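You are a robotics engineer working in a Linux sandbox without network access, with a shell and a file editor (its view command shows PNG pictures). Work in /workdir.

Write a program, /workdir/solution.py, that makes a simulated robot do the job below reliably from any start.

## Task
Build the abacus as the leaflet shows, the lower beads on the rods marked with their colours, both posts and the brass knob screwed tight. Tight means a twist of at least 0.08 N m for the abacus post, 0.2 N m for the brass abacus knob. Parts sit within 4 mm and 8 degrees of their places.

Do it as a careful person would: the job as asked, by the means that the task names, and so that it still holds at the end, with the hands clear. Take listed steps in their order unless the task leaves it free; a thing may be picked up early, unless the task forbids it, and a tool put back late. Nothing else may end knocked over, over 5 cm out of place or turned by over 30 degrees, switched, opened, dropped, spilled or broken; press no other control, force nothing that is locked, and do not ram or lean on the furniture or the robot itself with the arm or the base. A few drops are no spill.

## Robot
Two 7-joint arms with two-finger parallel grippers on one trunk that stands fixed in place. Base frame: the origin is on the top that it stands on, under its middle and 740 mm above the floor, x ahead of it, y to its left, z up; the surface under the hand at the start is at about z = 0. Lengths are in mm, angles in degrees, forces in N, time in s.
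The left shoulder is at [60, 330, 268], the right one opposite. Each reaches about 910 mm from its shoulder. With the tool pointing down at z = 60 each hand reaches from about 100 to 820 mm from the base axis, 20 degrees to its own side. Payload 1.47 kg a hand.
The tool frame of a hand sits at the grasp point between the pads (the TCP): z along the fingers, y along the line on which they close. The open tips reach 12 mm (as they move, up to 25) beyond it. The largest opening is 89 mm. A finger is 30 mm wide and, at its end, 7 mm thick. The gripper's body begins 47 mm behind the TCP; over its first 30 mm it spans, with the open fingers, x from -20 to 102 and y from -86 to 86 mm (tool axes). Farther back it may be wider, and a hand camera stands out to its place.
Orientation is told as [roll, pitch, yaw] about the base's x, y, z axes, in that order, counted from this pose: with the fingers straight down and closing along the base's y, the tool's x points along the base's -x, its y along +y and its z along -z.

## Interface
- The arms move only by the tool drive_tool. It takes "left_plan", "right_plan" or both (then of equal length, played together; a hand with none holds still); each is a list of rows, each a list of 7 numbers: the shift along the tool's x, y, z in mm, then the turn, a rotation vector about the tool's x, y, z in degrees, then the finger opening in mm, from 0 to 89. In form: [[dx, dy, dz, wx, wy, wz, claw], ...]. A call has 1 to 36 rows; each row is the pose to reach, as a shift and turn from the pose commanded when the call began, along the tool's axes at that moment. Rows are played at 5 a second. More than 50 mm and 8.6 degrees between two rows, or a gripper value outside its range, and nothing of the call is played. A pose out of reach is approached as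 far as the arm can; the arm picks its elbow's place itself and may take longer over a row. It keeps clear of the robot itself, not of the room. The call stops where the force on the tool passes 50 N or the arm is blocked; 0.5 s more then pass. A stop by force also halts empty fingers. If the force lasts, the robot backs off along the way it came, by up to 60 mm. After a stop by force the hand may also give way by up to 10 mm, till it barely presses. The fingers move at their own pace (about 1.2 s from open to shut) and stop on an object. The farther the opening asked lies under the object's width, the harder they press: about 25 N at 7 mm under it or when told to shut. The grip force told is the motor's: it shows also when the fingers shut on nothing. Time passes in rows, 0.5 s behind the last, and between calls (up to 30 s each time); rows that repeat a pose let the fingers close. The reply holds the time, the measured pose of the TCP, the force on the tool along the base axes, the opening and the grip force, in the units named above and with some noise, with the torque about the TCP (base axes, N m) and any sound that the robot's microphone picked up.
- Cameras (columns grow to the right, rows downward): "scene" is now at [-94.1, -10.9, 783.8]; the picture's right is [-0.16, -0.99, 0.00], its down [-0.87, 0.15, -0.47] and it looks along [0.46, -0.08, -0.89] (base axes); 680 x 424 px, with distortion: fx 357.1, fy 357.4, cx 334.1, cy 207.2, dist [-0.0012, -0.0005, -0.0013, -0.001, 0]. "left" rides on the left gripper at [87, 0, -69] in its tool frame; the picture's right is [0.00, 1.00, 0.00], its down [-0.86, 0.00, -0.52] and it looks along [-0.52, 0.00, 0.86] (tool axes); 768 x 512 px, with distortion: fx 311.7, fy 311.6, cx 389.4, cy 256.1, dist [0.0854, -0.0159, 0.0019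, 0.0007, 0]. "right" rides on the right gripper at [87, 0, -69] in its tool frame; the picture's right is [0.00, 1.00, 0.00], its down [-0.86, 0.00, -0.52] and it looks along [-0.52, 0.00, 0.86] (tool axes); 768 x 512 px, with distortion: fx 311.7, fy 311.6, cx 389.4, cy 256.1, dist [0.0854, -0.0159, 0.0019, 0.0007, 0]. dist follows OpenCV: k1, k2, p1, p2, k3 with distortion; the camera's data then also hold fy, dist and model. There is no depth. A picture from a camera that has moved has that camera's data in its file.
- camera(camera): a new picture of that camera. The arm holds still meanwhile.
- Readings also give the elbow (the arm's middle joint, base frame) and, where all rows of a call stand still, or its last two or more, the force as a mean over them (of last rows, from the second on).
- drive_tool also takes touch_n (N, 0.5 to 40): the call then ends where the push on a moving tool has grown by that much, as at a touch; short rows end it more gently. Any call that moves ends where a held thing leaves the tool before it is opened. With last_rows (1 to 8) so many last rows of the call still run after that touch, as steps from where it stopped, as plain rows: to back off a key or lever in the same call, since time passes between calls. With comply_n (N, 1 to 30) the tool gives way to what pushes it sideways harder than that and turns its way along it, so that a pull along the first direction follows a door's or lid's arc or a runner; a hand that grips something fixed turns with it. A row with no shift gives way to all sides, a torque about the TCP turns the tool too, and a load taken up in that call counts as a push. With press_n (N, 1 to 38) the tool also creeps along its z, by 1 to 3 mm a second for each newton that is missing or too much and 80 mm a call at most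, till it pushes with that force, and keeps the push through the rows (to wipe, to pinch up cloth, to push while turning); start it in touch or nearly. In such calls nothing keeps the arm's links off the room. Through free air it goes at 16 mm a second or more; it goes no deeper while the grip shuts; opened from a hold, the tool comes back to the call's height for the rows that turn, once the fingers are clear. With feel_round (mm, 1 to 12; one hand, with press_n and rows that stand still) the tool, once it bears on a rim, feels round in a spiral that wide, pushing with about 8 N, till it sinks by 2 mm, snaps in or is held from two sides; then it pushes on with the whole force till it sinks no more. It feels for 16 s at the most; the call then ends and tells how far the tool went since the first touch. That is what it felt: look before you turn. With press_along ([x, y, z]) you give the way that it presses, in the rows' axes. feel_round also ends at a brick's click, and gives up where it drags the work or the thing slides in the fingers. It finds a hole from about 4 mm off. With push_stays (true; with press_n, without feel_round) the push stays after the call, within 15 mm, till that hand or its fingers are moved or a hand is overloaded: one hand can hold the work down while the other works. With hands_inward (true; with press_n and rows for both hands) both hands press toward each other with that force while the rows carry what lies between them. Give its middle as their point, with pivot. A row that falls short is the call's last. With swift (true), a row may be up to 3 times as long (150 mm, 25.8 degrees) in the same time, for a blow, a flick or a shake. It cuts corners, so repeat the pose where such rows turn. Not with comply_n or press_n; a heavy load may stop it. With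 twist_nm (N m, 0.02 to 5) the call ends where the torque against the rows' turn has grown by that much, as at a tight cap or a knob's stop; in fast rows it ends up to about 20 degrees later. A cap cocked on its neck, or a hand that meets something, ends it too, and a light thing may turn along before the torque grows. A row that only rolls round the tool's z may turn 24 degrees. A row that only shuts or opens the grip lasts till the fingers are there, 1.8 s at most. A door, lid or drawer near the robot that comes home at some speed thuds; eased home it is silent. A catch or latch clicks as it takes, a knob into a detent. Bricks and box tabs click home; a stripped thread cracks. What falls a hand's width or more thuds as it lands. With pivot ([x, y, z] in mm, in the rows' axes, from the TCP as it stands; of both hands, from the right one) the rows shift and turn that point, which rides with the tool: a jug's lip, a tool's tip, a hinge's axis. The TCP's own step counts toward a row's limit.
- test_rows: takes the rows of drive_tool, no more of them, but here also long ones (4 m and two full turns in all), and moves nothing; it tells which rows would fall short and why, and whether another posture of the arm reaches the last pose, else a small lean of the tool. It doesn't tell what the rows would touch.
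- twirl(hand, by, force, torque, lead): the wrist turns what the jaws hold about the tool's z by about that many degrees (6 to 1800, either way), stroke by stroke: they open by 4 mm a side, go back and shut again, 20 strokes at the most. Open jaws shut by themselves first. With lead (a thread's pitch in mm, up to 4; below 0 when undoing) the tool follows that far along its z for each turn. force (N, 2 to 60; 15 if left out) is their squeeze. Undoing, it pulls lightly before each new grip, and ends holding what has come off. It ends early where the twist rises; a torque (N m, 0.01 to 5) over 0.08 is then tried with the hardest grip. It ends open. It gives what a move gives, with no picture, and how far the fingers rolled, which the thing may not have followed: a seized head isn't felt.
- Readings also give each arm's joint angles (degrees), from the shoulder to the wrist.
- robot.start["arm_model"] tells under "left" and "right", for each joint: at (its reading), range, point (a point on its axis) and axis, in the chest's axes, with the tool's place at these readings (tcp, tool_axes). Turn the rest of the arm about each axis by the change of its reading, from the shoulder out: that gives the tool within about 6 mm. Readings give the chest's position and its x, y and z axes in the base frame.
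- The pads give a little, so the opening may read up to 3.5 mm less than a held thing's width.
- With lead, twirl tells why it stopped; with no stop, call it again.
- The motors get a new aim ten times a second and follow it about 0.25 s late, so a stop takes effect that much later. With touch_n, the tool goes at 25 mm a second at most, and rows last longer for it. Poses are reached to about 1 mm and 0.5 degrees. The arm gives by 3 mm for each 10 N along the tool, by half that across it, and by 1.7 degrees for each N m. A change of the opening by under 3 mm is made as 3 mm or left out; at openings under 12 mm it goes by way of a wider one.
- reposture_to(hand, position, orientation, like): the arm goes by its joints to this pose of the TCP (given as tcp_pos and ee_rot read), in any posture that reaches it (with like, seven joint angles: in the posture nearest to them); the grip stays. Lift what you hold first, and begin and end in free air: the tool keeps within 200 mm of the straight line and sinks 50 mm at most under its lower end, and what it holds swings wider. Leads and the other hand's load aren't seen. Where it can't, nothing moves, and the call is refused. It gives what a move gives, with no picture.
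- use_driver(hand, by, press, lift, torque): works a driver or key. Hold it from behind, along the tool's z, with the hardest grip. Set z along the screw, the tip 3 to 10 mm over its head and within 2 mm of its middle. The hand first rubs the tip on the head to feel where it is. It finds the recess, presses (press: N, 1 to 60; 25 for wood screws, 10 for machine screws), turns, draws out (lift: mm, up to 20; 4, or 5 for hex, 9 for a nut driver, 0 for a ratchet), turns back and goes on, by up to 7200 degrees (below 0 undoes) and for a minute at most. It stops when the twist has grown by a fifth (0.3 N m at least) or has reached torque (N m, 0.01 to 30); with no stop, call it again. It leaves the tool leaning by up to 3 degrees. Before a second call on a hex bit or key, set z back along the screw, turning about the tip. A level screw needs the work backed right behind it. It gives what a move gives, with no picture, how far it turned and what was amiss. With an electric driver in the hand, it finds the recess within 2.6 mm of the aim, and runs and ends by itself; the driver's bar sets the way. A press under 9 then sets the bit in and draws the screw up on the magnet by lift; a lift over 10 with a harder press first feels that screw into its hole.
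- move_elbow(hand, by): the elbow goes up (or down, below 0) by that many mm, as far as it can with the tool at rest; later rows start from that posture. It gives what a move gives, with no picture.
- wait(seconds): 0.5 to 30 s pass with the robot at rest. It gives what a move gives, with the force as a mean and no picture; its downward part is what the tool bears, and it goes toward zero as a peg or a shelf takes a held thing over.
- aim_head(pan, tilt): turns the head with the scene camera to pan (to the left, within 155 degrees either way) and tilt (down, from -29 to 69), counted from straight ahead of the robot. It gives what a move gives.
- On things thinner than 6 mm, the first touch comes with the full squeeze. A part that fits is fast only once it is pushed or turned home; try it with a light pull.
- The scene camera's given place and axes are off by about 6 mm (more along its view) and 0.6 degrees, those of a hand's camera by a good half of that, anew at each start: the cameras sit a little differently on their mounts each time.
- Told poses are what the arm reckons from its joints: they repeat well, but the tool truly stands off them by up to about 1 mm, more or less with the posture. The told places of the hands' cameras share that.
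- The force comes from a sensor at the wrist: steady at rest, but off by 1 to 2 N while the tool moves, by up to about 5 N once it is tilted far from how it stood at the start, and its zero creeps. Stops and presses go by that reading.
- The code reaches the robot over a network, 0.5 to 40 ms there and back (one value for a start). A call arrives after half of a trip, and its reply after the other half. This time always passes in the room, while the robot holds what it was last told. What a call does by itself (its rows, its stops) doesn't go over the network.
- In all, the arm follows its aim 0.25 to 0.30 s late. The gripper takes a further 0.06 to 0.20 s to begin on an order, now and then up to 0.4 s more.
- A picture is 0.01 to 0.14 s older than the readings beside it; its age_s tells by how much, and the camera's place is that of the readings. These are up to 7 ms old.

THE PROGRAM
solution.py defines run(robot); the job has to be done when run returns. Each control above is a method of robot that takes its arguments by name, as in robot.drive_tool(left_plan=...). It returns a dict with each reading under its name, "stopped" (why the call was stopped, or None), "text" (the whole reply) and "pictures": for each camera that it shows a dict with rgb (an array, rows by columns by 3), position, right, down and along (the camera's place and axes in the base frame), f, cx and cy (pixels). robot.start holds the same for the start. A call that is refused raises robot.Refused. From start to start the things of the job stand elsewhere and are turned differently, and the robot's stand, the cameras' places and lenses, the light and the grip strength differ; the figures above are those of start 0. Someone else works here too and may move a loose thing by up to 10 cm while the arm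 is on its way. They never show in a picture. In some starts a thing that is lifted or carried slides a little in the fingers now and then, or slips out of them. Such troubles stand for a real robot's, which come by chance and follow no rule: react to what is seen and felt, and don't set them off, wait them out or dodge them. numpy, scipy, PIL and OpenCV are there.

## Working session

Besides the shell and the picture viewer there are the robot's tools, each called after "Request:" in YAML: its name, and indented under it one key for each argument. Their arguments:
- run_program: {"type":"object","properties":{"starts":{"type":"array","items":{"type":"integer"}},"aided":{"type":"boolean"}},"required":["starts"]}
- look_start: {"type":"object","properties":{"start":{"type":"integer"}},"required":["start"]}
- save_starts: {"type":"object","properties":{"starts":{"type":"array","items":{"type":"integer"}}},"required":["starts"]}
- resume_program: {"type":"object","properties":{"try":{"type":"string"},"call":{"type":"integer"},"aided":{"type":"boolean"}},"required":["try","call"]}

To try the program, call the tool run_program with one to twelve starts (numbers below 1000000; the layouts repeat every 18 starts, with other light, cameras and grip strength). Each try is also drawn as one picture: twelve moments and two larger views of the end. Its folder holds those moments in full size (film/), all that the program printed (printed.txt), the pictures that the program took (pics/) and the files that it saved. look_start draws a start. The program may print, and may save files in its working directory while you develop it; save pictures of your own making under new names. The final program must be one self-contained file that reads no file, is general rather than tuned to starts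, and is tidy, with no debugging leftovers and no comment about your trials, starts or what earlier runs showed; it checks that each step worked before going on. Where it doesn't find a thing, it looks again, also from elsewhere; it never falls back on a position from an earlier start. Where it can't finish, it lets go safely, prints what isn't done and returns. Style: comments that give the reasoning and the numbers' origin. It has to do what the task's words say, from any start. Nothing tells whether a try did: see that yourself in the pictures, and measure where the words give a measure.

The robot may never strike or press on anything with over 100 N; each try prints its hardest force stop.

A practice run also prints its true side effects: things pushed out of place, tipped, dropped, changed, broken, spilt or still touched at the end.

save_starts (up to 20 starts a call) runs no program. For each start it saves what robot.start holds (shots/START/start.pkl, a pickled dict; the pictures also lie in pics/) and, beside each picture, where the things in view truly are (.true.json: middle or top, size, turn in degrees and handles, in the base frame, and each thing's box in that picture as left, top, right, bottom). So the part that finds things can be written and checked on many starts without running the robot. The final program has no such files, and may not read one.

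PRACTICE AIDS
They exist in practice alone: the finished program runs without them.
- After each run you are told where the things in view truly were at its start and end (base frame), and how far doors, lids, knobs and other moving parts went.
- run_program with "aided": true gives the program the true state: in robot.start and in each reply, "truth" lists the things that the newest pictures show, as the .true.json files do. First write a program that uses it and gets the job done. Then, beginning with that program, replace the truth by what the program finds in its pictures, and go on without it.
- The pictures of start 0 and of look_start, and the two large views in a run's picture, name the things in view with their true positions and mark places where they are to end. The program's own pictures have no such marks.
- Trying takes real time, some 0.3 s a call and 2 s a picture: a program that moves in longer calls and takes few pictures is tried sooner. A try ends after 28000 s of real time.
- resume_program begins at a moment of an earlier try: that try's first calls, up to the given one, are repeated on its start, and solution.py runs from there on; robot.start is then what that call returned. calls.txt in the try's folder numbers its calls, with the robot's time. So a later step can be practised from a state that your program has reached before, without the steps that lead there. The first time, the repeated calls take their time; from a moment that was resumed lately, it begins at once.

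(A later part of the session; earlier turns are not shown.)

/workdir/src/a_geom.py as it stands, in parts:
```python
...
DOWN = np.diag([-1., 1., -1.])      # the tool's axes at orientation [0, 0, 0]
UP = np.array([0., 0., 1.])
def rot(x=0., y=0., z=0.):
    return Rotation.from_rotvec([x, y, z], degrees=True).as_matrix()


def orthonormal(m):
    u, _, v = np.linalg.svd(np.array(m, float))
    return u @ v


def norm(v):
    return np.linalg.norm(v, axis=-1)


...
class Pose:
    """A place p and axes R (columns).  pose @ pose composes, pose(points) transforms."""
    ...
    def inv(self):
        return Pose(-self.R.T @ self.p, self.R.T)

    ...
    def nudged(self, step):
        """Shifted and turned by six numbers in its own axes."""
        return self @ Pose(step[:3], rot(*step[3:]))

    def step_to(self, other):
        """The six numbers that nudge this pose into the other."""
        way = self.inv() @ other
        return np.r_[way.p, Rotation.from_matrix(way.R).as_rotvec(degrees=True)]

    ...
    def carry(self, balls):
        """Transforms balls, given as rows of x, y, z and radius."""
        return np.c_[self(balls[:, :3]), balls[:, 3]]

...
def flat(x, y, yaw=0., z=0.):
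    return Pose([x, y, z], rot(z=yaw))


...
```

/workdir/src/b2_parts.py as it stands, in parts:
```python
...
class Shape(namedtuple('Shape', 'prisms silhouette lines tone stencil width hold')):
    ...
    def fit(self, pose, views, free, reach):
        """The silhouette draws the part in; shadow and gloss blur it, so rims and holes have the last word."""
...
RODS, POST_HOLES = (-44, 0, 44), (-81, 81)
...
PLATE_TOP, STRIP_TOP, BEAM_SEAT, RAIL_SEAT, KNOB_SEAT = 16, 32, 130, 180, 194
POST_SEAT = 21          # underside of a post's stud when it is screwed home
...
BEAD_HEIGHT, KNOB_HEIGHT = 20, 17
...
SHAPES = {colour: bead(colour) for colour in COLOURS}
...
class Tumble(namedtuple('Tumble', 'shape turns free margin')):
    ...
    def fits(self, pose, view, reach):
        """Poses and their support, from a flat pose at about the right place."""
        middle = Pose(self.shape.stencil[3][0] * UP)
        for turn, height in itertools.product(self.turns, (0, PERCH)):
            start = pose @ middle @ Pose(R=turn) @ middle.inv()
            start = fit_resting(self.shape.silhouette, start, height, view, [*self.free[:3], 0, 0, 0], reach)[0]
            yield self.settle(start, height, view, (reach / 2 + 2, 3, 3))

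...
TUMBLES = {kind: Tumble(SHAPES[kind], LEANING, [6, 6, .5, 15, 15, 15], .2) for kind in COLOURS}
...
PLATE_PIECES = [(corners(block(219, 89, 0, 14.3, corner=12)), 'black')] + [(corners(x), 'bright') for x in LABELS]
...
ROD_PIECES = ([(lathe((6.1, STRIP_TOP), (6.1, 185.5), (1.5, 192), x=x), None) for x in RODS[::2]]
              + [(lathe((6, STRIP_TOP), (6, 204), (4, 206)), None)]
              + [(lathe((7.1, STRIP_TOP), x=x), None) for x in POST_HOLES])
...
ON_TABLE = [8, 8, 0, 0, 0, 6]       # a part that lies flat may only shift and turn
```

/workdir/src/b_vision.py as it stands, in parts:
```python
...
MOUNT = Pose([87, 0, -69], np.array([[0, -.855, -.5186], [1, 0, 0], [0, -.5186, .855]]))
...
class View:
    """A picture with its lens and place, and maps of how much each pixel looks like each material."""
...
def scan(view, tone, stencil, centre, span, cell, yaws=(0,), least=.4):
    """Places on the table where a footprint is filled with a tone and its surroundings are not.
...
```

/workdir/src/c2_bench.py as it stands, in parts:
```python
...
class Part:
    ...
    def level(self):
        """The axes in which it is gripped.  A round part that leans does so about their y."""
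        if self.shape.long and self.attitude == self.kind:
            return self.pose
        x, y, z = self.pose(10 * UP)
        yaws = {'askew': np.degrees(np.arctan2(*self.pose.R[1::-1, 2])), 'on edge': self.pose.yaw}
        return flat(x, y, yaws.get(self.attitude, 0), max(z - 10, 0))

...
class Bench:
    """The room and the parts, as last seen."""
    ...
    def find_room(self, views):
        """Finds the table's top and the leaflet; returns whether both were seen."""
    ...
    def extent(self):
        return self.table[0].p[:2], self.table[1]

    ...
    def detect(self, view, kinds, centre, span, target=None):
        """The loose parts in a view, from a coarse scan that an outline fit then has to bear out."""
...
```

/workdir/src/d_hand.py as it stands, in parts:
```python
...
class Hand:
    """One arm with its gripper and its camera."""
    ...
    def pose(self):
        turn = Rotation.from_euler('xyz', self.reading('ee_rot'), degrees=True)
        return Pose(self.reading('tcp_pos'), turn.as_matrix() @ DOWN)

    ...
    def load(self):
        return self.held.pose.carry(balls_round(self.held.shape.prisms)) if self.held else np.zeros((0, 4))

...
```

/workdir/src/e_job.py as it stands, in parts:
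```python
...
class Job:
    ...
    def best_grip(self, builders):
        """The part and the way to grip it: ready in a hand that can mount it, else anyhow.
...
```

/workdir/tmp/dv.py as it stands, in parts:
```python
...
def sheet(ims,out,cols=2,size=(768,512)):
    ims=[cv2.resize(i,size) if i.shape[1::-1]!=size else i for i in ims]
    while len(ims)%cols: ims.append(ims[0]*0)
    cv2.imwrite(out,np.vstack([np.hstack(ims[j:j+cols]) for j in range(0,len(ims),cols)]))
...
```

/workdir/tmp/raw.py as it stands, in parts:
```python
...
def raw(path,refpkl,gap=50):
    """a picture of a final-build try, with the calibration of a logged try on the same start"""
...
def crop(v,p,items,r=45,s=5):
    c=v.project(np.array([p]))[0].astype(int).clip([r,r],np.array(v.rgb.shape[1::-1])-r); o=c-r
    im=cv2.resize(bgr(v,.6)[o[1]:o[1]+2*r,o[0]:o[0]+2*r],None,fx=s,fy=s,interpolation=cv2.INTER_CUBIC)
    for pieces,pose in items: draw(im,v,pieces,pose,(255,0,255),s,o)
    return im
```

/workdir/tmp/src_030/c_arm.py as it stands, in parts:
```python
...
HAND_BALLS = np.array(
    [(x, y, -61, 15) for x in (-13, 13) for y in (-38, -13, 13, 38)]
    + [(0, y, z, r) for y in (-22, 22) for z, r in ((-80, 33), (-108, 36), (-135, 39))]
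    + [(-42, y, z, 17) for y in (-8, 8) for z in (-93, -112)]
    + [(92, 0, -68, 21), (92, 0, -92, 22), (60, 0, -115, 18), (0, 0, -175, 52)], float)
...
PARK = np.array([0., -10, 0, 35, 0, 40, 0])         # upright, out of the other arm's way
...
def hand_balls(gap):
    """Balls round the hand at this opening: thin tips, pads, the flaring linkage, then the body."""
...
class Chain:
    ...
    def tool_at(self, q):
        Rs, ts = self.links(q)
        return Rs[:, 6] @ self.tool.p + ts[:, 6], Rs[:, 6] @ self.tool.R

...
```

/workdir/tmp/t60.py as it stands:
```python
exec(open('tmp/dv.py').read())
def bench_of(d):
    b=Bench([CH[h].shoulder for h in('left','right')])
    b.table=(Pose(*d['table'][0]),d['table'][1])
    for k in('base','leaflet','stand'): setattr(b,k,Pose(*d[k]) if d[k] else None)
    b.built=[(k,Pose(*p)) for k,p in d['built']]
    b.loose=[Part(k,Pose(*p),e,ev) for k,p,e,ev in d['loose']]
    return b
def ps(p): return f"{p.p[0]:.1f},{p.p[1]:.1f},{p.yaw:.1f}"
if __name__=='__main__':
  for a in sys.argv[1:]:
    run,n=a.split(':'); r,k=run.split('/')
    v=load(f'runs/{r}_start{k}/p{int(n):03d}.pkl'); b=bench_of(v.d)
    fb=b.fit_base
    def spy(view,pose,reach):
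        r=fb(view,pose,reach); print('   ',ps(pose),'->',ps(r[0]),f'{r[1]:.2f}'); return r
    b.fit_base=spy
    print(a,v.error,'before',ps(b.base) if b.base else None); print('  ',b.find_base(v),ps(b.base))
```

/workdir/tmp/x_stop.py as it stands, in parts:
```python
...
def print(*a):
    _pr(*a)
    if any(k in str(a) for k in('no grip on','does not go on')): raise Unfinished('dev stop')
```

```bash
cd /workdir; cat > tmp/fin.py <<'E'
"""offline bench for a try of the final build"""
exec(open('tmp/raw.py').read())
def pic_of(path):
    pic=json.load(open(path+'.json')); pic['rgb']=cv2.imread(path+'.png')[:,:,::-1].copy(); return pic
PP=lambda p:Pose(p['position'],orthonormal([p[k] for k in('right','down','along')]).T)
class Try:
    def __init__(s,d,base,colours=('green','yellow','blue')):
        s.d=d; s.names=sorted(os.path.basename(f)[:-4] for f in glob.glob(d+'/pics/*.png'))
        b=s.b=Bench([CH[h].shoulder for h in('left','right')]); s.step={'left':np.zeros(6),'right':np.zeros(6)}
        b.find_room([s.view(n) for n in s.names[3:5]]); b.base=base
        for side,ns in(('left',s.names[5:9]),('right',s.names[9:13])):
            views=[s.view(n) for n in ns]; bs=base; m=Pose()
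            for pieces,reach in((PLATE_PIECES,10),(PLATE_PIECES+ROD_PIECES,5),(PLATE_PIECES+ROD_PIECES,3)):
                bs,sup,step=fit(pieces,bs,views,[5,5,0,0,0,3],reach,[4,4,8,.5,.5,.3]); m=m.nudged(step)
                for v in views: v.pose=v.pose.nudged(step)
            s.step[side]=Pose().step_to(m)
        s.todo=[('post',flat(x,0,z=POST_SEAT)) for x in POST_HOLES]
        for c,x in zip(colours,RODS): s.todo+=[(c,flat(x,0,z=STRIP_TOP+k*BEAD_HEIGHT)) for k in range(4)]
        s.todo+=[('beam',flat(0,0,z=BEAM_SEAT))]+[('red',flat(x,0,z=BEAM_SEAT+12)) for x in RODS]+[('rail',flat(0,0,z=RAIL_SEAT)),('knob',flat(0,0,z=KNOB_SEAT))]
    def view(s,n,gap=48):
        if isinstance(n,int): n=next(x for x in s.names if int(x[:3])==n)
        pic=pic_of(f'{s.d}/pics/{n}'); side=n.split('_')[1]
        if side=='scene': v=View(pic,s.b.table,np.array([[0,0,-900,1.]])); v.tool=None
        else:
            tool=PP(pic)@MOUNT.inv(); v=View(pic,s.b.table,tool.carry(hand_balls(gap)[:-len(HAND_BALLS)])+[0,0,0,1.5],PP(pic).nudged(s.step[side]),.5); v.tool=tool
        v.rgb=pic['rgb'].astype(np.float32); return v
    def job(s):
        class R: pass
        rig=R(); rig.bench=s.b; rig.readings={}
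        for h in('left','right'):
            (p,),(Rr,)=CH[h].tool_at(PARK)
            rig.readings.update({h+'_joint angles':PARK,h+'_tcp_pos':p,h+'_ee_rot':Rotation.from_matrix(Rr@DOWN).as_euler('xyz',degrees=True),h+'_finger_gap':48})
        rig.hands=[Hand(rig,h,CH[h]) for h in('left','right')]
        j=Job.__new__(Job); j.rig=rig; j.bench=s.b; j.hands=rig.hands; j.refused=[]; j.todo=s.todo[len(s.b.built):]; return j
def sp(p): return f"{p.kind} {p.attitude} t{p.pose.tilt:.0f} dir{p.level.yaw:.0f} {p.level.p.round(0)} ev{p.evidence:.2f} err{p.error:.1f}"
E
cat > tmp/t92.py <<'E'
exec(open('tmp/fin.py').read())
T=Try('runs/034_start100',flat(416,26,-84.3)); b=T.b; b.built=T.todo[:17]; b.lost={'red'}
print(T.step)
ims=[]
for n in [568]+[int(x[:3]) for x in T.names if 584<=int(x[:3])<=723]:
    v=T.view(n); r=b.detect(v,['red'],*b.extent()); print(n,v.pose.p.round(),[sp(p) for p in r],flush=True)
    if len(ims)<24: ims.append(crop(v,[384,50,29],[(p.shape.lines,p.pose) for p in r],r=32,s=4))
sheet(ims,'tmp/o.png',6,(256,256))
E
python3 tmp/t92.py
```

```text
{'left': array([-0.68, -1.47, -1.29,  0.13,  0.11,  0.02]), 'right': array([ 2.38, -2.02,  5.35, -0.01,  0.02,  0.05])}
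568 [421. -17. 336.] []
584 [424. -62. 336.] []
591 [424. -62. 336.] []
596 [-97.  23. 784.] []
599 [-97. -23. 784.] []
603 [274. 254. 617.] []
606 [406. 332. 617.] []
609 [272. 408. 617.] ['red red t0 dir0 [383.  50.  16.] ev0.78 err3.2']
613 [ 278. -254.  611.] []
616 [ 404. -332.  611.] ['red red t0 dir0 [387.  49.  16.] ev0.53 err3.2']
619 [ 274. -402.  610.] ['red red t0 dir0 [389.  53.  16.] ev0.63 err3.7']
624 [542. 254. 496.] []
627 [675. 331. 496.] []
630 [541. 407. 496.] []
634 [ 546. -254.  491.] []
637 [ 673. -332.  490.] []
640 [ 542. -403.  490.] []
645 [276. -46. 462.] ['red red t0 dir0 [383.  53.  16.] ev0.78 err2.1']
649 [130.  52. 263.] []
655 [-97.  23. 784.] []
658 [-97. -23. 784.] []
662 [274. 254. 617.] []
665 [406. 331. 617.] []
668 [272. 407. 617.] ['red red t0 dir0 [383.  50.  16.] ev0.79 err3.2']
672 [ 278. -254.  610.] []
675 [ 404. -332.  611.] ['red askew t70 dir-34 [385.  44.  25.] ev0.69 err3.2']
678 [ 274. -402.  611.] ['red red t0 dir0 [389.  54.  16.] ev0.67 err3.7']
682 [542. 254. 496.] []
686 [675. 332. 496.] []
689 [541. 407. 496.] []
693 [ 547. -255.  490.] []
696 [ 673. -332.  490.] []
699 [ 542. -402.  490.] []
704 [275. -45. 461.] ['red red t0 dir0 [383.  53.  16.] ev0.77 err2.1']
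707 [419. -98. 462.] []
710 [392.  53. 461.] []
717 [280.  48. 455.] ['red red t0 dir0 [383.  48.  16.] ev0.77 err2.0']
720 [420.  95. 455.] []
723 [391. -50. 455.] []
```

View /workdir/tmp/o.png

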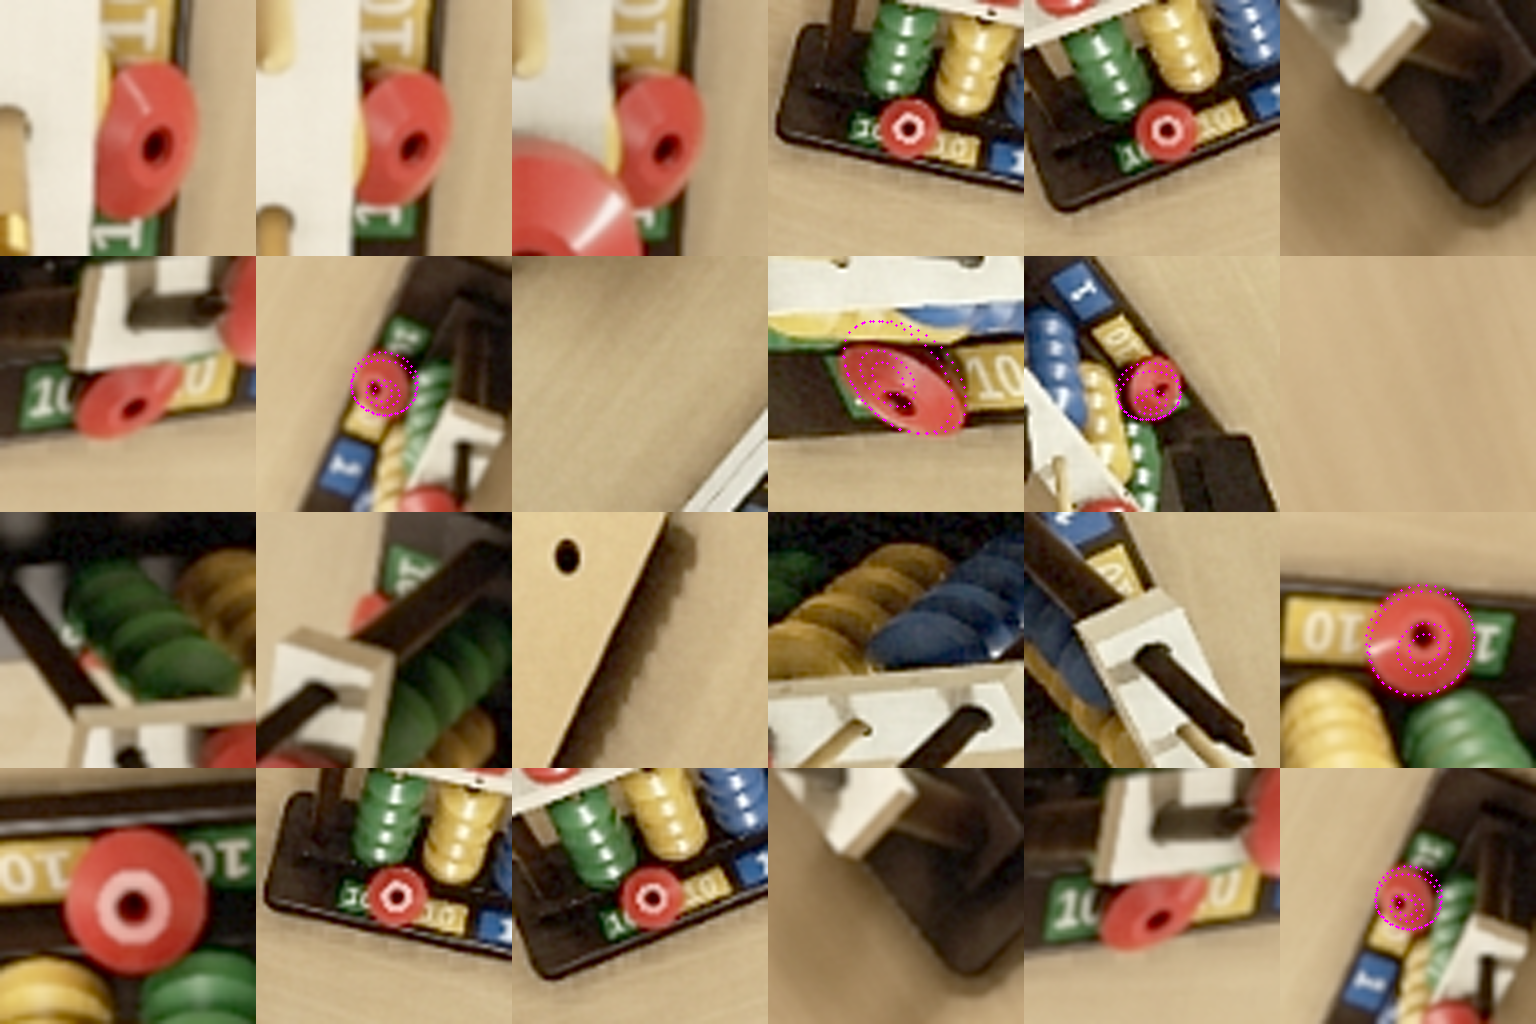

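```bash
cd /workdir; cat > tmp/t93.py <<'E'
exec(open('tmp/fin.py').read())
T=Try('runs/034_start100',flat(416,26,-84.3)); b=T.b; b.built=T.todo[:17]; b.lost={'red'}
fp=b.fit_part
def spy(view,kind,start,scale):
    shape, reach = SHAPES[kind], max(3, 7/scale)
    r=fp(view,kind,start,scale)
    if norm(start.p[:2]-[384,50])<45:
        pose, support = shape.fit(start, [view], ON_TABLE[:5] + [0], reach)
        fs=sorted(TUMBLES[kind].fits(start,view,reach),key=lambda x:-x[1])[:4]
        print('   start',start.p.round(),'flat',pose.p.round(),round(support,2),'->',sp(Part(kind,r[0])),round(r[1],2))
        for p,s in fs: print('        ',sp(Part(kind,p)),round(s,2))
    return r
b.fit_part=spy
for n in (596,609,616,619,645,649,717):
    v=T.view(n); print(n,[(round(s,2),p.p.round()) for s,p in scan(v,'red',SHAPES['red'].stencil,[384,50],(60,60),3,(0,),.3)])
    r=b.detect(v,['red'],[384,50],(60,60)); print('  =>',[sp(p) for p in r],flush=True)
E
python3 tmp/t93.py
```

```text
596 [(0.54, array([411.,  44.,   0.]))]
  => []
609 [(0.93, array([384.,  41.,   0.]))]
   start [381.  51.  16.] flat [383.  50.  16.] 0.84 -> red red t0 dir0 [383.  50.  16.] ev0.00 err1.0 0.84
         red askew t101 dir-98 [384.  45.   8.] ev0.00 err1.0 0.96
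         red askew t58 dir-176 [381.  44.   8.] ev0.00 err1.0 0.9
         red askew t14 dir-145 [386.  40.   2.] ev0.00 err1.0 0.88
         red askew t20 dir-171 [386.  41.   2.] ev0.00 err1.0 0.87
  => ['red red t0 dir0 [383.  50.  16.] ev0.77 err3.2']
616 [(0.91, array([384.,  59.,   0.]))]
   start [385.  49.  16.] flat [387.  49.  16.] 0.64 -> red red t0 dir0 [387.  49.  16.] ev0.00 err1.0 0.64
         red askew t113 dir136 [384.  56.   8.] ev0.00 err1.0 0.78
         red askew t35 dir-170 [384.  59.   4.] ev0.00 err1.0 0.77
         red askew t35 dir-169 [384.  59.   4.] ev0.00 err1.0 0.76
         red askew t35 dir-169 [384.  59.   4.] ev0.00 err1.0 0.75
  => ['red red t0 dir0 [387.  49.  16.] ev0.54 err3.2']
619 [(0.93, array([390.,  62.,   0.]))]
   start [387.  50.  16.] flat [389.  53.  16.] 0.69 -> red red t0 dir0 [389.  53.  16.] ev0.00 err1.0 0.69
         red askew t29 dir-164 [387.  62.   3.] ev0.00 err1.0 0.85
         red askew t69 dir-63 [381.  45.  25.] ev0.00 err1.0 0.84
         red askew t33 dir-165 [387.  60.   5.] ev0.00 err1.0 0.84
         red askew t28 dir-163 [387.  62.   3.] ev0.00 err1.0 0.84
  => ['red red t0 dir0 [389.  53.  16.] ev0.61 err3.7']
645 [(0.97, array([387.,  59.,   0.]))]
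   start [383.  55.  16.] flat [383.  53.  16.] 0.81 -> red red t0 dir0 [383.  53.  16.] ev0.00 err1.0 0.81
         red askew t35 dir-170 [384.  52.  20.] ev0.00 err1.0 0.85
         red askew t35 dir-170 [384.  52.  21.] ev0.00 err1.0 0.83
         red askew t35 dir-170 [384.  52.  21.] ev0.00 err1.0 0.82
         red askew t29 dir-170 [387.  55.   3.] ev0.00 err1.0 0.82
  => ['red red t0 dir0 [383.  53.  16.] ev0.78 err2.1']
649 [(0.57, array([423.,  50.,   0.])), (0.53, array([393.,  53.,   0.]))]
   start [376.  53.  16.] flat [383.  51.  16.] 0.62 -> red askew t127 dir-4 [379.  52.  24.] ev0.00 err1.0 0.92
         red askew t127 dir-4 [379.  52.  24.] ev0.00 err1.0 0.92
         red askew t39 dir-176 [382.  51.  21.] ev0.00 err1.0 0.92
         red askew t38 dir-176 [382.  51.  21.] ev0.00 err1.0 0.92
         red askew t39 dir-176 [382.  51.  21.] ev0.00 err1.0 0.92
  => []
717 [(0.93, array([387.,  50.,   0.]))]
   start [383.  50.  16.] flat [383.  48.  16.] 0.83 -> red red t0 dir0 [383.  48.  16.] ev0.00 err1.0 0.83
         red askew t28 dir-177 [387.  49.   3.] ev0.00 err1.0 0.97
         red askew t28 dir-177 [387.  49.   3.] ev0.00 err1.0 0.96
         red askew t27 dir-178 [387.  49.   3.] ev0.00 err1.0 0.96
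         red askew t26 dir-177 [387.  49.   3.] ev0.00 err1.0 0.94
  => ['red red t0 dir0 [383.  48.  16.] ev0.77 err2.0']
```

```bash
cd /workdir; cat tmp/x_tumble.py; cat tmp/sum.py; grep -h "grasp" runs/033_start*/printed.txt runs/032_start*/printed.txt | awk '{print $3,$4,$NF}' | head -5; python3 - <<'E'
import cv2,numpy as np,glob
ims=[]
for k in range(101,112):
    fs=sorted(glob.glob(f'/workdir/runs/034_start{k}/film/*'))
    if k==101: print(fs)
E
```

```text
# dev only: parts are let go on purpose, so that they come to lie askew
_survey=Job.survey; _plan={}; _S={}
def _survey2(self):
    _survey(self); t=self.todo; _S['rng']=rng=np.random.default_rng(int(abs(self.bench.base.p[0]*100)))
    _S['all']={k for k,_ in t}; mode=[0,3,2,0,3,2,1,0][int(rng.integers(8))]; _S['yel']=[p.pose.p for p in self.bench.loose if p.kind=='yellow' and p.evidence>1]; c=t[2][0]
    if mode==0: self.todo=[t[0]]+t[2:5]; _plan.update({'post':['high'],'fallen':['lean'],c:['lean','plate','tilt','lean']})
    elif mode==1: self.todo=t[2:6]+[t[-1]]; _plan.update({c:['plate','lean','tilt','lean'],'knob':['tilt','tilt']})
    elif mode==3: self.todo=[t[14]]; _plan.update({'beam':['edge','lean','edge','edge']})
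    else: self.todo=[t[-1]]; _plan.update({'knob':['tilt','tilt','tilt','tilt']})
    if mode==0: self.todo=[t[0]]; _plan.update({c:[]})
    print('MODE',mode)
Job.survey=_survey2
def _observe2(self,view,around=None,target=None):
    kinds=_S.get('all') or {k for k,_ in self.todo}; kinds=set(kinds)-{'post'} if 'post' not in [k for k,_ in self.todo] else set(kinds)
    if 'post' in kinds&self.bench.lost: kinds={*kinds,'fallen'}-{'post'}
    self.bench.loose=[p for p in self.bench.loose if p.kind in kinds or p.kind=='post']
    if 'fallen' in kinds: _S['hide']=True
    return self.bench.observe(view,sorted(kinds),around,target)
Job.observe=_observe2
_det=Bench.detect
Bench.detect=lambda s,*a:[p for p in _det(s,*a) if p.kind!='knob' or not any(norm((p.pose.p-y)[:2])<26 for y in _S.get('yel',[]))]
import warnings; warnings.simplefilter('ignore')
_bg=Job.best_grip
Job.best_grip=lambda s,b:_bg(s,{k:v for k,v in b.items() if not(k=='post' and _S.get('hide'))})
_aim=Job.aim
def _aim2(self,hand,kind,seat):
    part=hand.held; b=self.bench; rng=_S['rng']
    if not _plan.get(part.kind): return _aim(self,hand,kind,seat)
    how=_plan[part.kind].pop(0); self.rig.picture(hand); goals=[]
    if how=='lean':
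        for o in b.loose:
            if o.kind in COLOURS and o.kind!=kind and o.evidence>1 and o.pose.tilt<5:
                goals+=[flat(*o.pose.p[:2],yaw,23)@flat(65 if part.shape.long else rng.uniform(17,24),0)@part.pose.inv() for yaw in range(0,360,30)]
    elif how=='plate': goals=[b.base@flat(x,y,yaw,40)@part.pose.inv() for x in(-95,-20,95) for y in(-42,42) for yaw in range(0,360,30)]
    elif how=='edge': goals=[Pose(s+105*UP,rot(z=yaw)@DOWN@rot(x=r)) for s in self.free_spots(hand,[hand]) for yaw in range(0,360,30) for r in(-78,78)]
    else:
        lean=rng.uniform(40,62) if how=='tilt' else 0
        goals=[Pose(s+(rng.uniform(90,170)+(150 if part.kind=='post' else 0))*UP,rot(z=yaw)@DOWN@rot(y=lean)) for s in self.free_spots(hand,[hand]) for yaw in range(0,360,30)]
    way=cheapest(hand.approaches(goals,rng.uniform(0,10,len(goals)),hand_balls(part.shape.width+10),b.obstacles(),120,150))
    if way:
        hand.go(backed(way.goal,way.length),way.q); hand.exit=hand.order; hand.line(backed(way.goal,15)); hand.feel(way.goal,step=5)
    hand.set_claw(part.shape.width+14); hand.leave(); hand.set_claw(0); raise Setback(f'DEV DROP {how} {bool(way)}')
Job.aim=_aim2
def _screw2(self,hand,kind,seat,_s=Job.screw):
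    if kind=='knob': print('knob went on'); hand.set_claw(40); hand.held=None; hand.leave(); return
    return _s(self,hand,kind,seat)
Job.screw=_screw2
_seat=Job.is_seated
Job.is_seated=lambda s,h,k,seat: k=='beam' or _seat(s,h,k,seat)
_gr=Job.grasp
def _gr2(self,part,way):
    if part.kind in self.bench.lost or part.kind=='fallen': _bi.print(round(_RIG[0].readings['clock']),'grasp',part.attitude,round(part.pose.tilt),part.level.p.round().astype(int),'pic',_N[0])
    return _gr(self,part,way)
Job.grasp=_gr2
_call3=Rig.call
def _call4(self,control,**kw):
    if self.readings['clock']>900 and not _S.get('end'): _S['end']=1; raise Unfinished('dev time')
    return _call3(self,control,**kw)
Rig.call=_call4
# condensed summary of dev logs
import sys,re,glob
for run in sorted(glob.glob(f'/workdir/runs/{sys.argv[1]}*'),key=lambda x:int(x.split('start')[1])):
    L=open(run+'/log.txt').read().split('\n'); o=[]; rolled=0; tw=0
    for l in L:
        t=l[:7].strip().split('.')[0]
        if 'twist ' in l and 'drive_' in l: tw=l.split('twist ')[1].strip()
        if 'fingers rolled' in l: rolled+=float(re.search(r"rolled': (-?[\d.]+)",l)[1])
        if 'PRINT' in l: o.append(t+' '+l.split('PRINT')[1].replace('Trying again:','!')[:70])
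        elif 'REFUSED' in l: o.append(t+' REF '+l.split(']')[-1][:60])
        elif 'OFFLIKE' in l: o.append(t+' OFFLIKE')
        elif 'test_rows' in l and 'every row' not in l: o.append(t+' '+l[10:110])
        elif 'STOP' in l and 'changed by as much' not in l and 'torque asked' not in l and 'torque grew' not in l: o.append(t+' '+l.split('STOP')[1][:100])
        elif 'SEAT' in l:
            a=eval(l[l.index('['):]); k=l.split()[2]
            if a[0]<.5 or a[0]<max(a[1:])+.08: o.append(f'{t} seat {k} {a}')
        elif 'measure:' in l:
            m=[float(x) for x in re.findall(r'-?\d+\.\d*',l.split('held')[1])[:6]]
            z=159 if m[2]>100 else 26.5
            if abs(m[0])>1.5 or abs(m[2]-z)>1.5 or abs(m[4])>1.5 or 'False' in l: o.append(f"{t} held {m[0]},{m[2]-z:.1f},{m[4]}"+(' BASE MOVED' if 'False' in l else ''))
        elif 'clinch:' in l: o.append(f"[{'+' if 'True' in l else 'X'}{tw} r{rolled:.0f}]"); rolled=0 if 'True' in l else rolled
        elif 'is_seated: False' in l: o.append(t+' NOTSEATED')
        elif 'Traceback' in l: o.append('CRASH')
    n=sum('DONE' in l for l in L)
    print(run.split('/')[-1],f'done {n} t={t or L[-2][:7]}:','; '.join(o))
beam 0 19
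beam 8 23
beam 0 27
beam 0 30
beam 0 34
['/workdir/runs/034_start101/film/00_0s.png', '/workdir/runs/034_start101/film/01_33s.png', '/workdir/runs/034_start101/film/02_88s.png', '/workdir/runs/034_start101/film/03_113s.png', '/workdir/runs/034_start101/film/04_193s.png', '/workdir/runs/034_start101/film/05_277s.png', '/workdir/runs/034_start101/film/06_393s.png', '/workdir/runs/034_start101/film/07_548s.png', '/workdir/runs/034_start101/film/08_751s.png', '/workdir/runs/034_start101/film/09_882s.png', '/workdir/runs/034_start101/film/10_1038s.png', '/workdir/runs/034_start101/film/11_1190s.png']
```

```bash
cd /workdir; cat > tmp/ends.py <<'E'
# last scene frame of each try of a run, cut round the abacus:  ends.py NNN
import sys,re
run=sys.argv[1]; sys.argv=sys.argv[:1]
exec(open('tmp/fin.py').read())
ims=[]
for d in sorted(glob.glob(f'runs/{run}_start*'),key=lambda x:int(x.split('start')[1])):
    im=cv2.imread(sorted(glob.glob(d+'/film/*.png'))[-1]); h,w=im.shape[:2]
    f=im.astype(int); blue=(f[...,0]>f[...,2]+25)&(f[...,0]>70); green=(f[...,1]>f[...,2]+20)&(f[...,1]>60); red=(f[...,2]>2.4*f[...,1])&(f[...,2]>120)
    s=np.minimum.reduce([cv2.blur(m.astype(np.float32),(61,61)) for m in(blue,green,red)]); y,x=np.unravel_index(s.argmax(),s.shape)
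    r=int(w*.085); x=np.clip(x,r,w-r); y=np.clip(y-5,r,h-r)
    c=cv2.resize(im[y-r:y+r,x-r:x+r],(384,384),interpolation=cv2.INTER_CUBIC); c=(255*(c/255)**.75).astype(np.uint8)
    cv2.putText(c,d.split('start')[1],(4,22),0,.8,(255,255,255),2); ims.append(c)
sheet(ims,'tmp/o.png',4,(384,384)); print(im.shape)
E
python3 tmp/ends.py 034
```

```text
Traceback (most recent call last):
  File "/workdir/tmp/ends.py", line 13, in <module>
    sheet(ims,'tmp/o.png',4,(384,384)); print(im.shape)
    ~~~~~^^^^^^^^^^^^^^^^^^^^^^^^^^^^^
  File "<string>", line 34, in sheet
ValueError: need at least one array to concatenate
```

View /workdir/tmp/o.png

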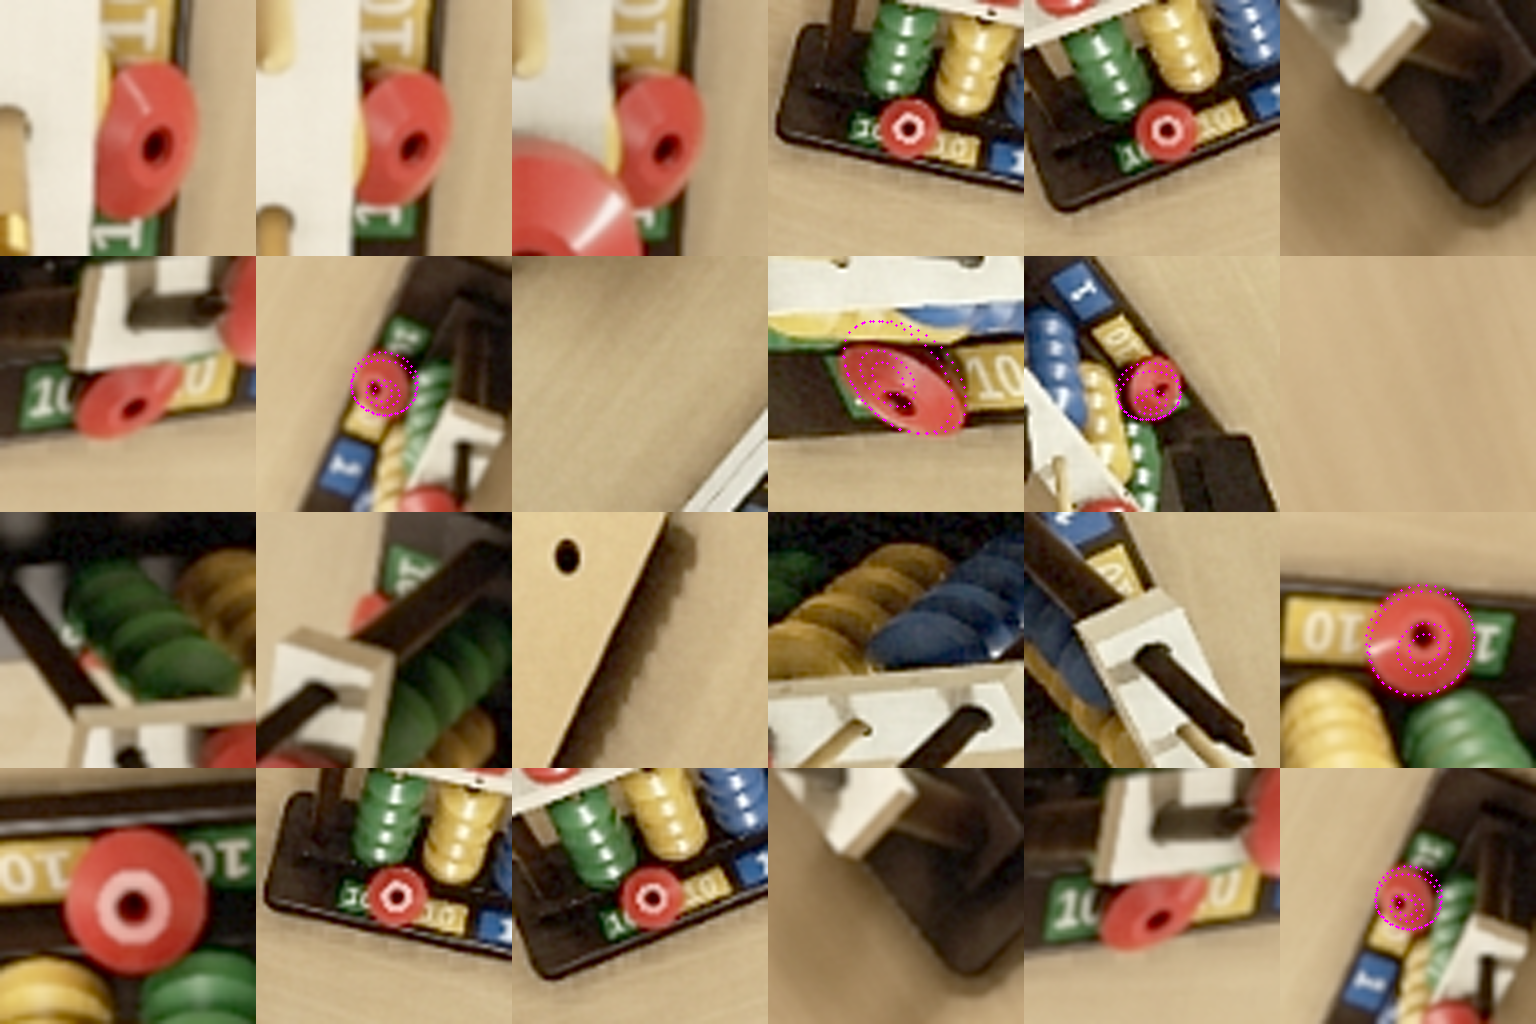

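```bash
cd /workdir; sed -i 's/^run=sys/RUN=sys/; s/{run}/{RUN}/' tmp/ends.py; python3 tmp/ends.py 034
```

```text
(400, 640, 3)
```

View /workdir/tmp/o.png

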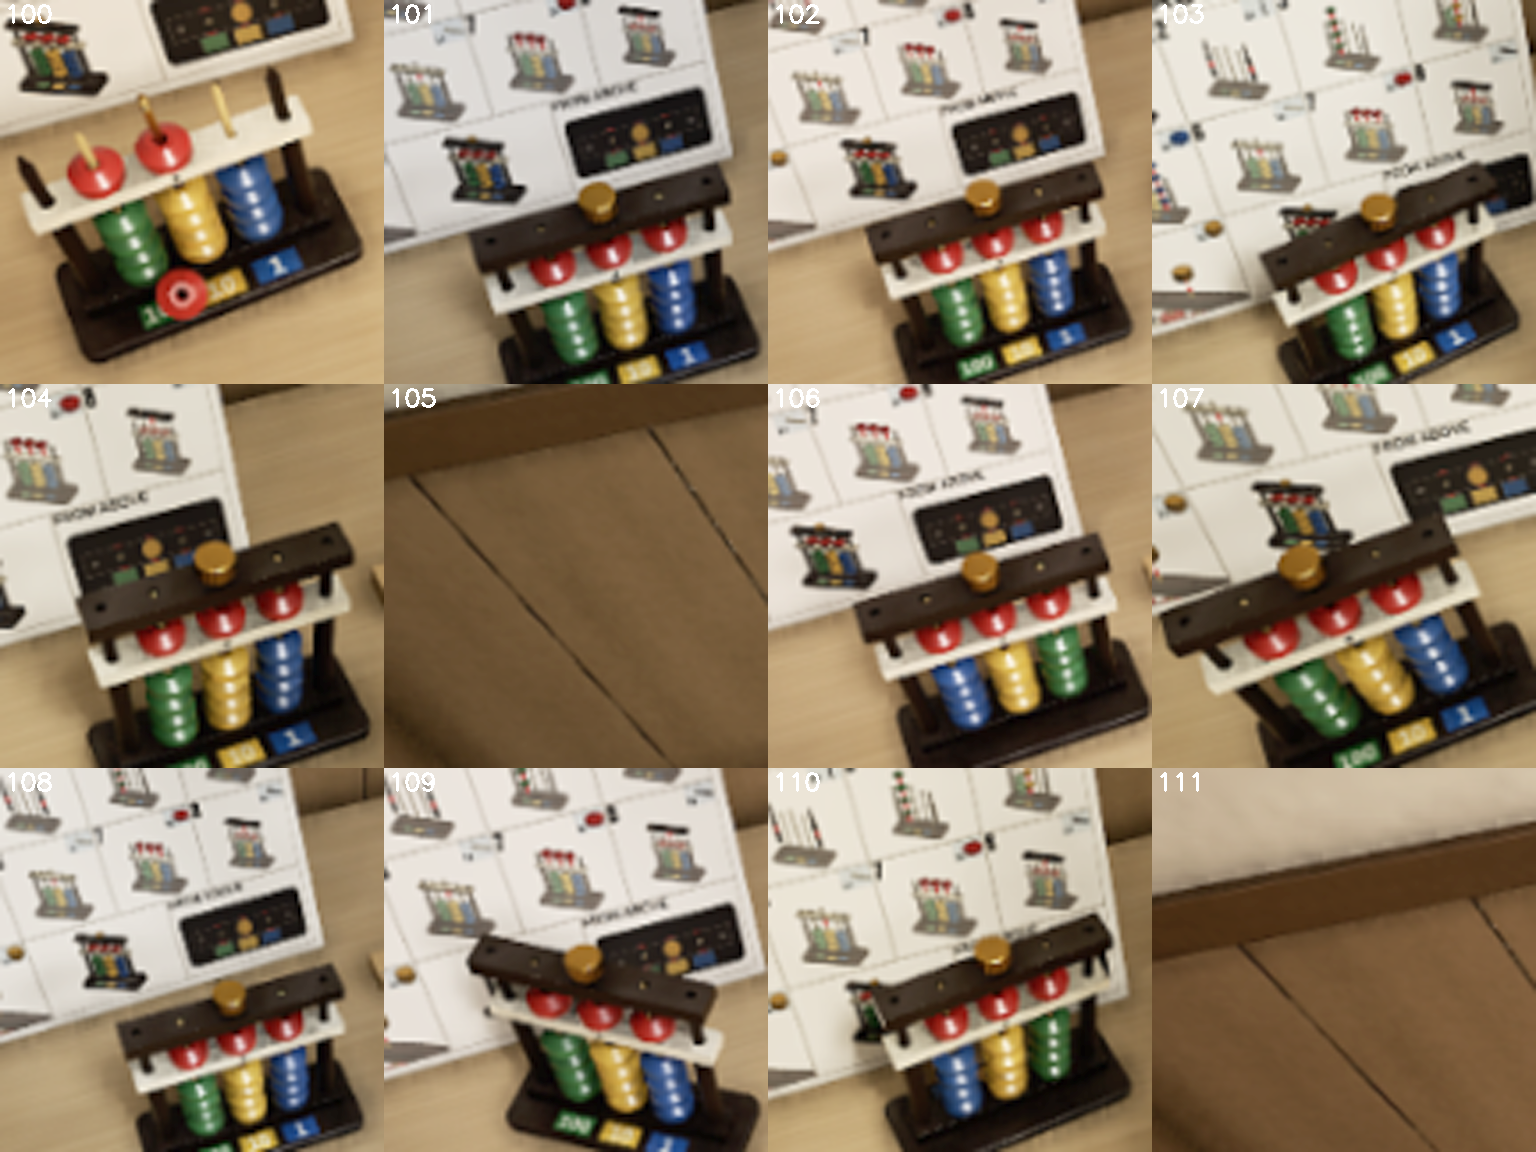

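```bash
cd /workdir; sed -i 's/s=np.minimum.reduce(\[cv2.blur(m.astype(np.float32),(61,61)) for m in(blue,green,red)\])/s=sum(cv2.GaussianBlur(m.astype(np.float32),(0,0),16)**.5*k for m,k in((blue,1),(green,1),(red,1.5)))/' tmp/ends.py; python3 - <<'E'
import cv2,glob,numpy as np
ims=[cv2.resize(cv2.imread(sorted(glob.glob(f'/workdir/runs/034_start{k}/film/*'))[-1])[40:260,230:450],None,fx=3.4,fy=3.4,interpolation=cv2.INTER_CUBIC) for k in(105,111)]
cv2.imwrite('/workdir/tmp/o.png',np.hstack(ims))
E
```

```text
(no output)
```

View /workdir/tmp/o.png

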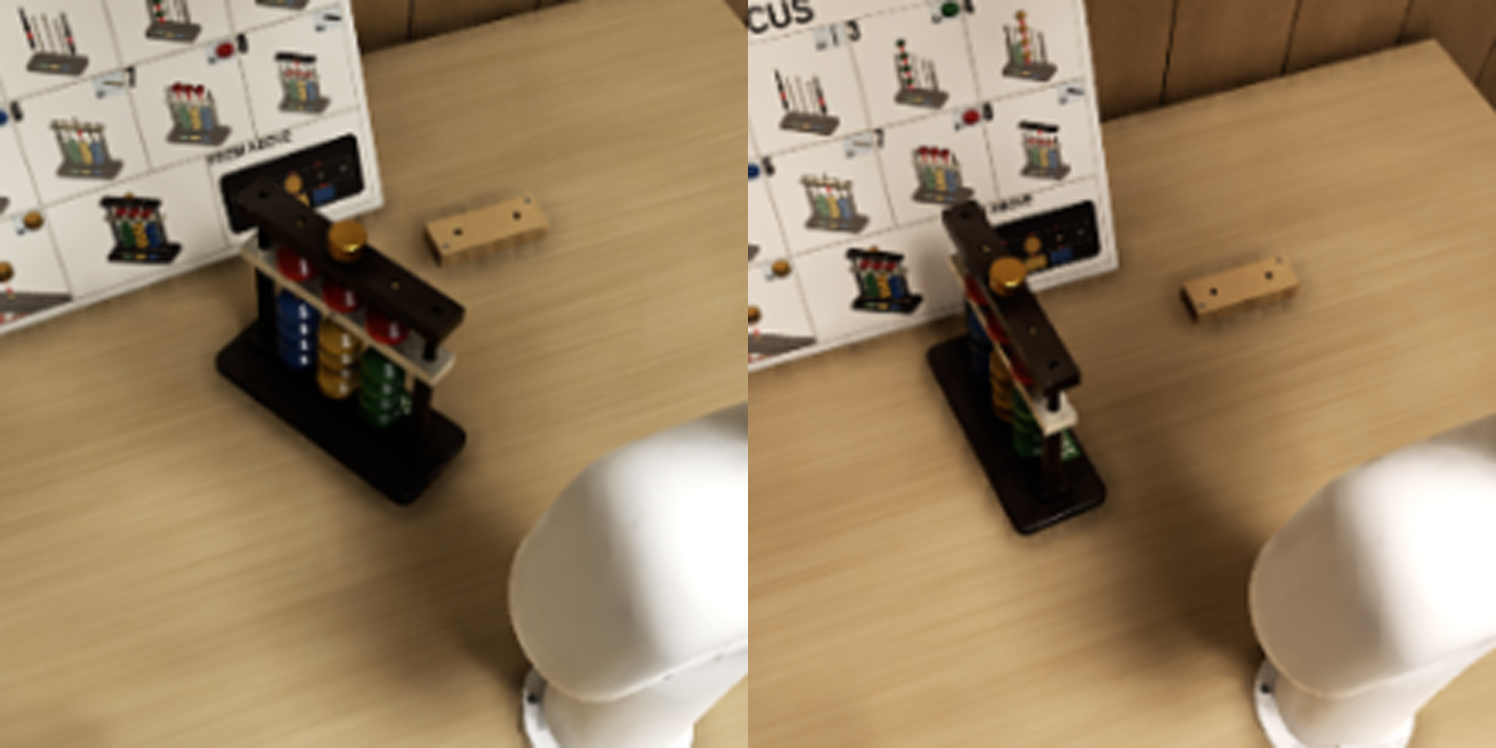

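```bash
cd /workdir; cat > tmp/t94.py <<'E'
exec(open('tmp/fin.py').read())
import sys
T=Try('runs/034_start100',flat(416,26,-84.3)); b=T.b; b.built=T.todo[:17]; b.lost={'red'}
bases=[flat(416,26,-85),flat(344,-90,-80),flat(388,-242,28),flat(470,-23,-126),flat(416,-31,92)]
for base in bases[:int(sys.argv[1])]:
  b.base=base; j=T.job()
  for name,y,z,tilt in (('lean',30,29,38),('lean55',27,32,55),('flat',34,26,0),('flat',41,26,0),('table',64,10,0),('onplate edge',52,16,45)):
    row=''
    for side in(-1,1):
      for x in (-90,-44,-22,0,60):
        c=base@Pose([x,side*y,z],rot(x=-side*tilt))@Pose(-10*UP)
        p=Part('red',c,2,1); b.loose=[p]; part,way=j.best_grip({'red':j.hands})
        row+=f' {way.cost:4.0f}/{(Pose(R=way.goal.R@DOWN)).tilt:2.0f}' if way else '    -   '
      row+=' |'
    print(ps(base),f'{name:12s}',row,flush=True)
E
time python3 tmp/t94.py 2
```

```text
416.0,26.0,-85.0 lean            70/32   73/32    -      73/32   75/32 |   70/32   72/32    -      73/32   77/32 |
416.0,26.0,-85.0 lean55          74/32   76/32    -      77/32    -    |   74/32   76/32    -      77/32    -    |
416.0,26.0,-85.0 flat            35/26   47/32   52/32   48/32   50/32 |   35/26   47/32   52/32   49/32   49/32 |
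416.0,26.0,-85.0 flat            30/26   45/32   45/32   45/32   45/32 |   31/26   44/32   45/32   44/32   47/32 |
416.0,26.0,-85.0 table           39/32   46/32   47/32   47/32   47/32 |   49/32    -       -       -       -    |
416.0,26.0,-85.0 onplate edge    72/32   72/32   73/32   73/32   72/32 |   79/32    -       -       -       -    |
344.0,-90.0,-80.0 lean            72/32   73/32    -      78/32    -    |   69/32   70/32    -      71/32   74/32 |
344.0,-90.0,-80.0 lean55          76/32   77/32    -      78/32    -    |   73/32   74/32    -      75/32    -    |
344.0,-90.0,-80.0 flat            37/26   48/32   55/32   50/32   62/32 |   34/26   45/32   49/32   45/32   48/32 |
344.0,-90.0,-80.0 flat            33/26   45/32   48/32   45/32   55/32 |   29/26   42/32   42/32   42/32   43/32 |
344.0,-90.0,-80.0 table           48/32   48/32   51/32   51/32    -    |   37/32   44/32   43/32   45/32   44/32 |
344.0,-90.0,-80.0 onplate edge    74/32   73/32   72/32   76/32    -    |   70/32   70/32   70/32   70/32   71/32 |
real	2m21.687s
user	2m20.395s
sys	0m0.197s
```

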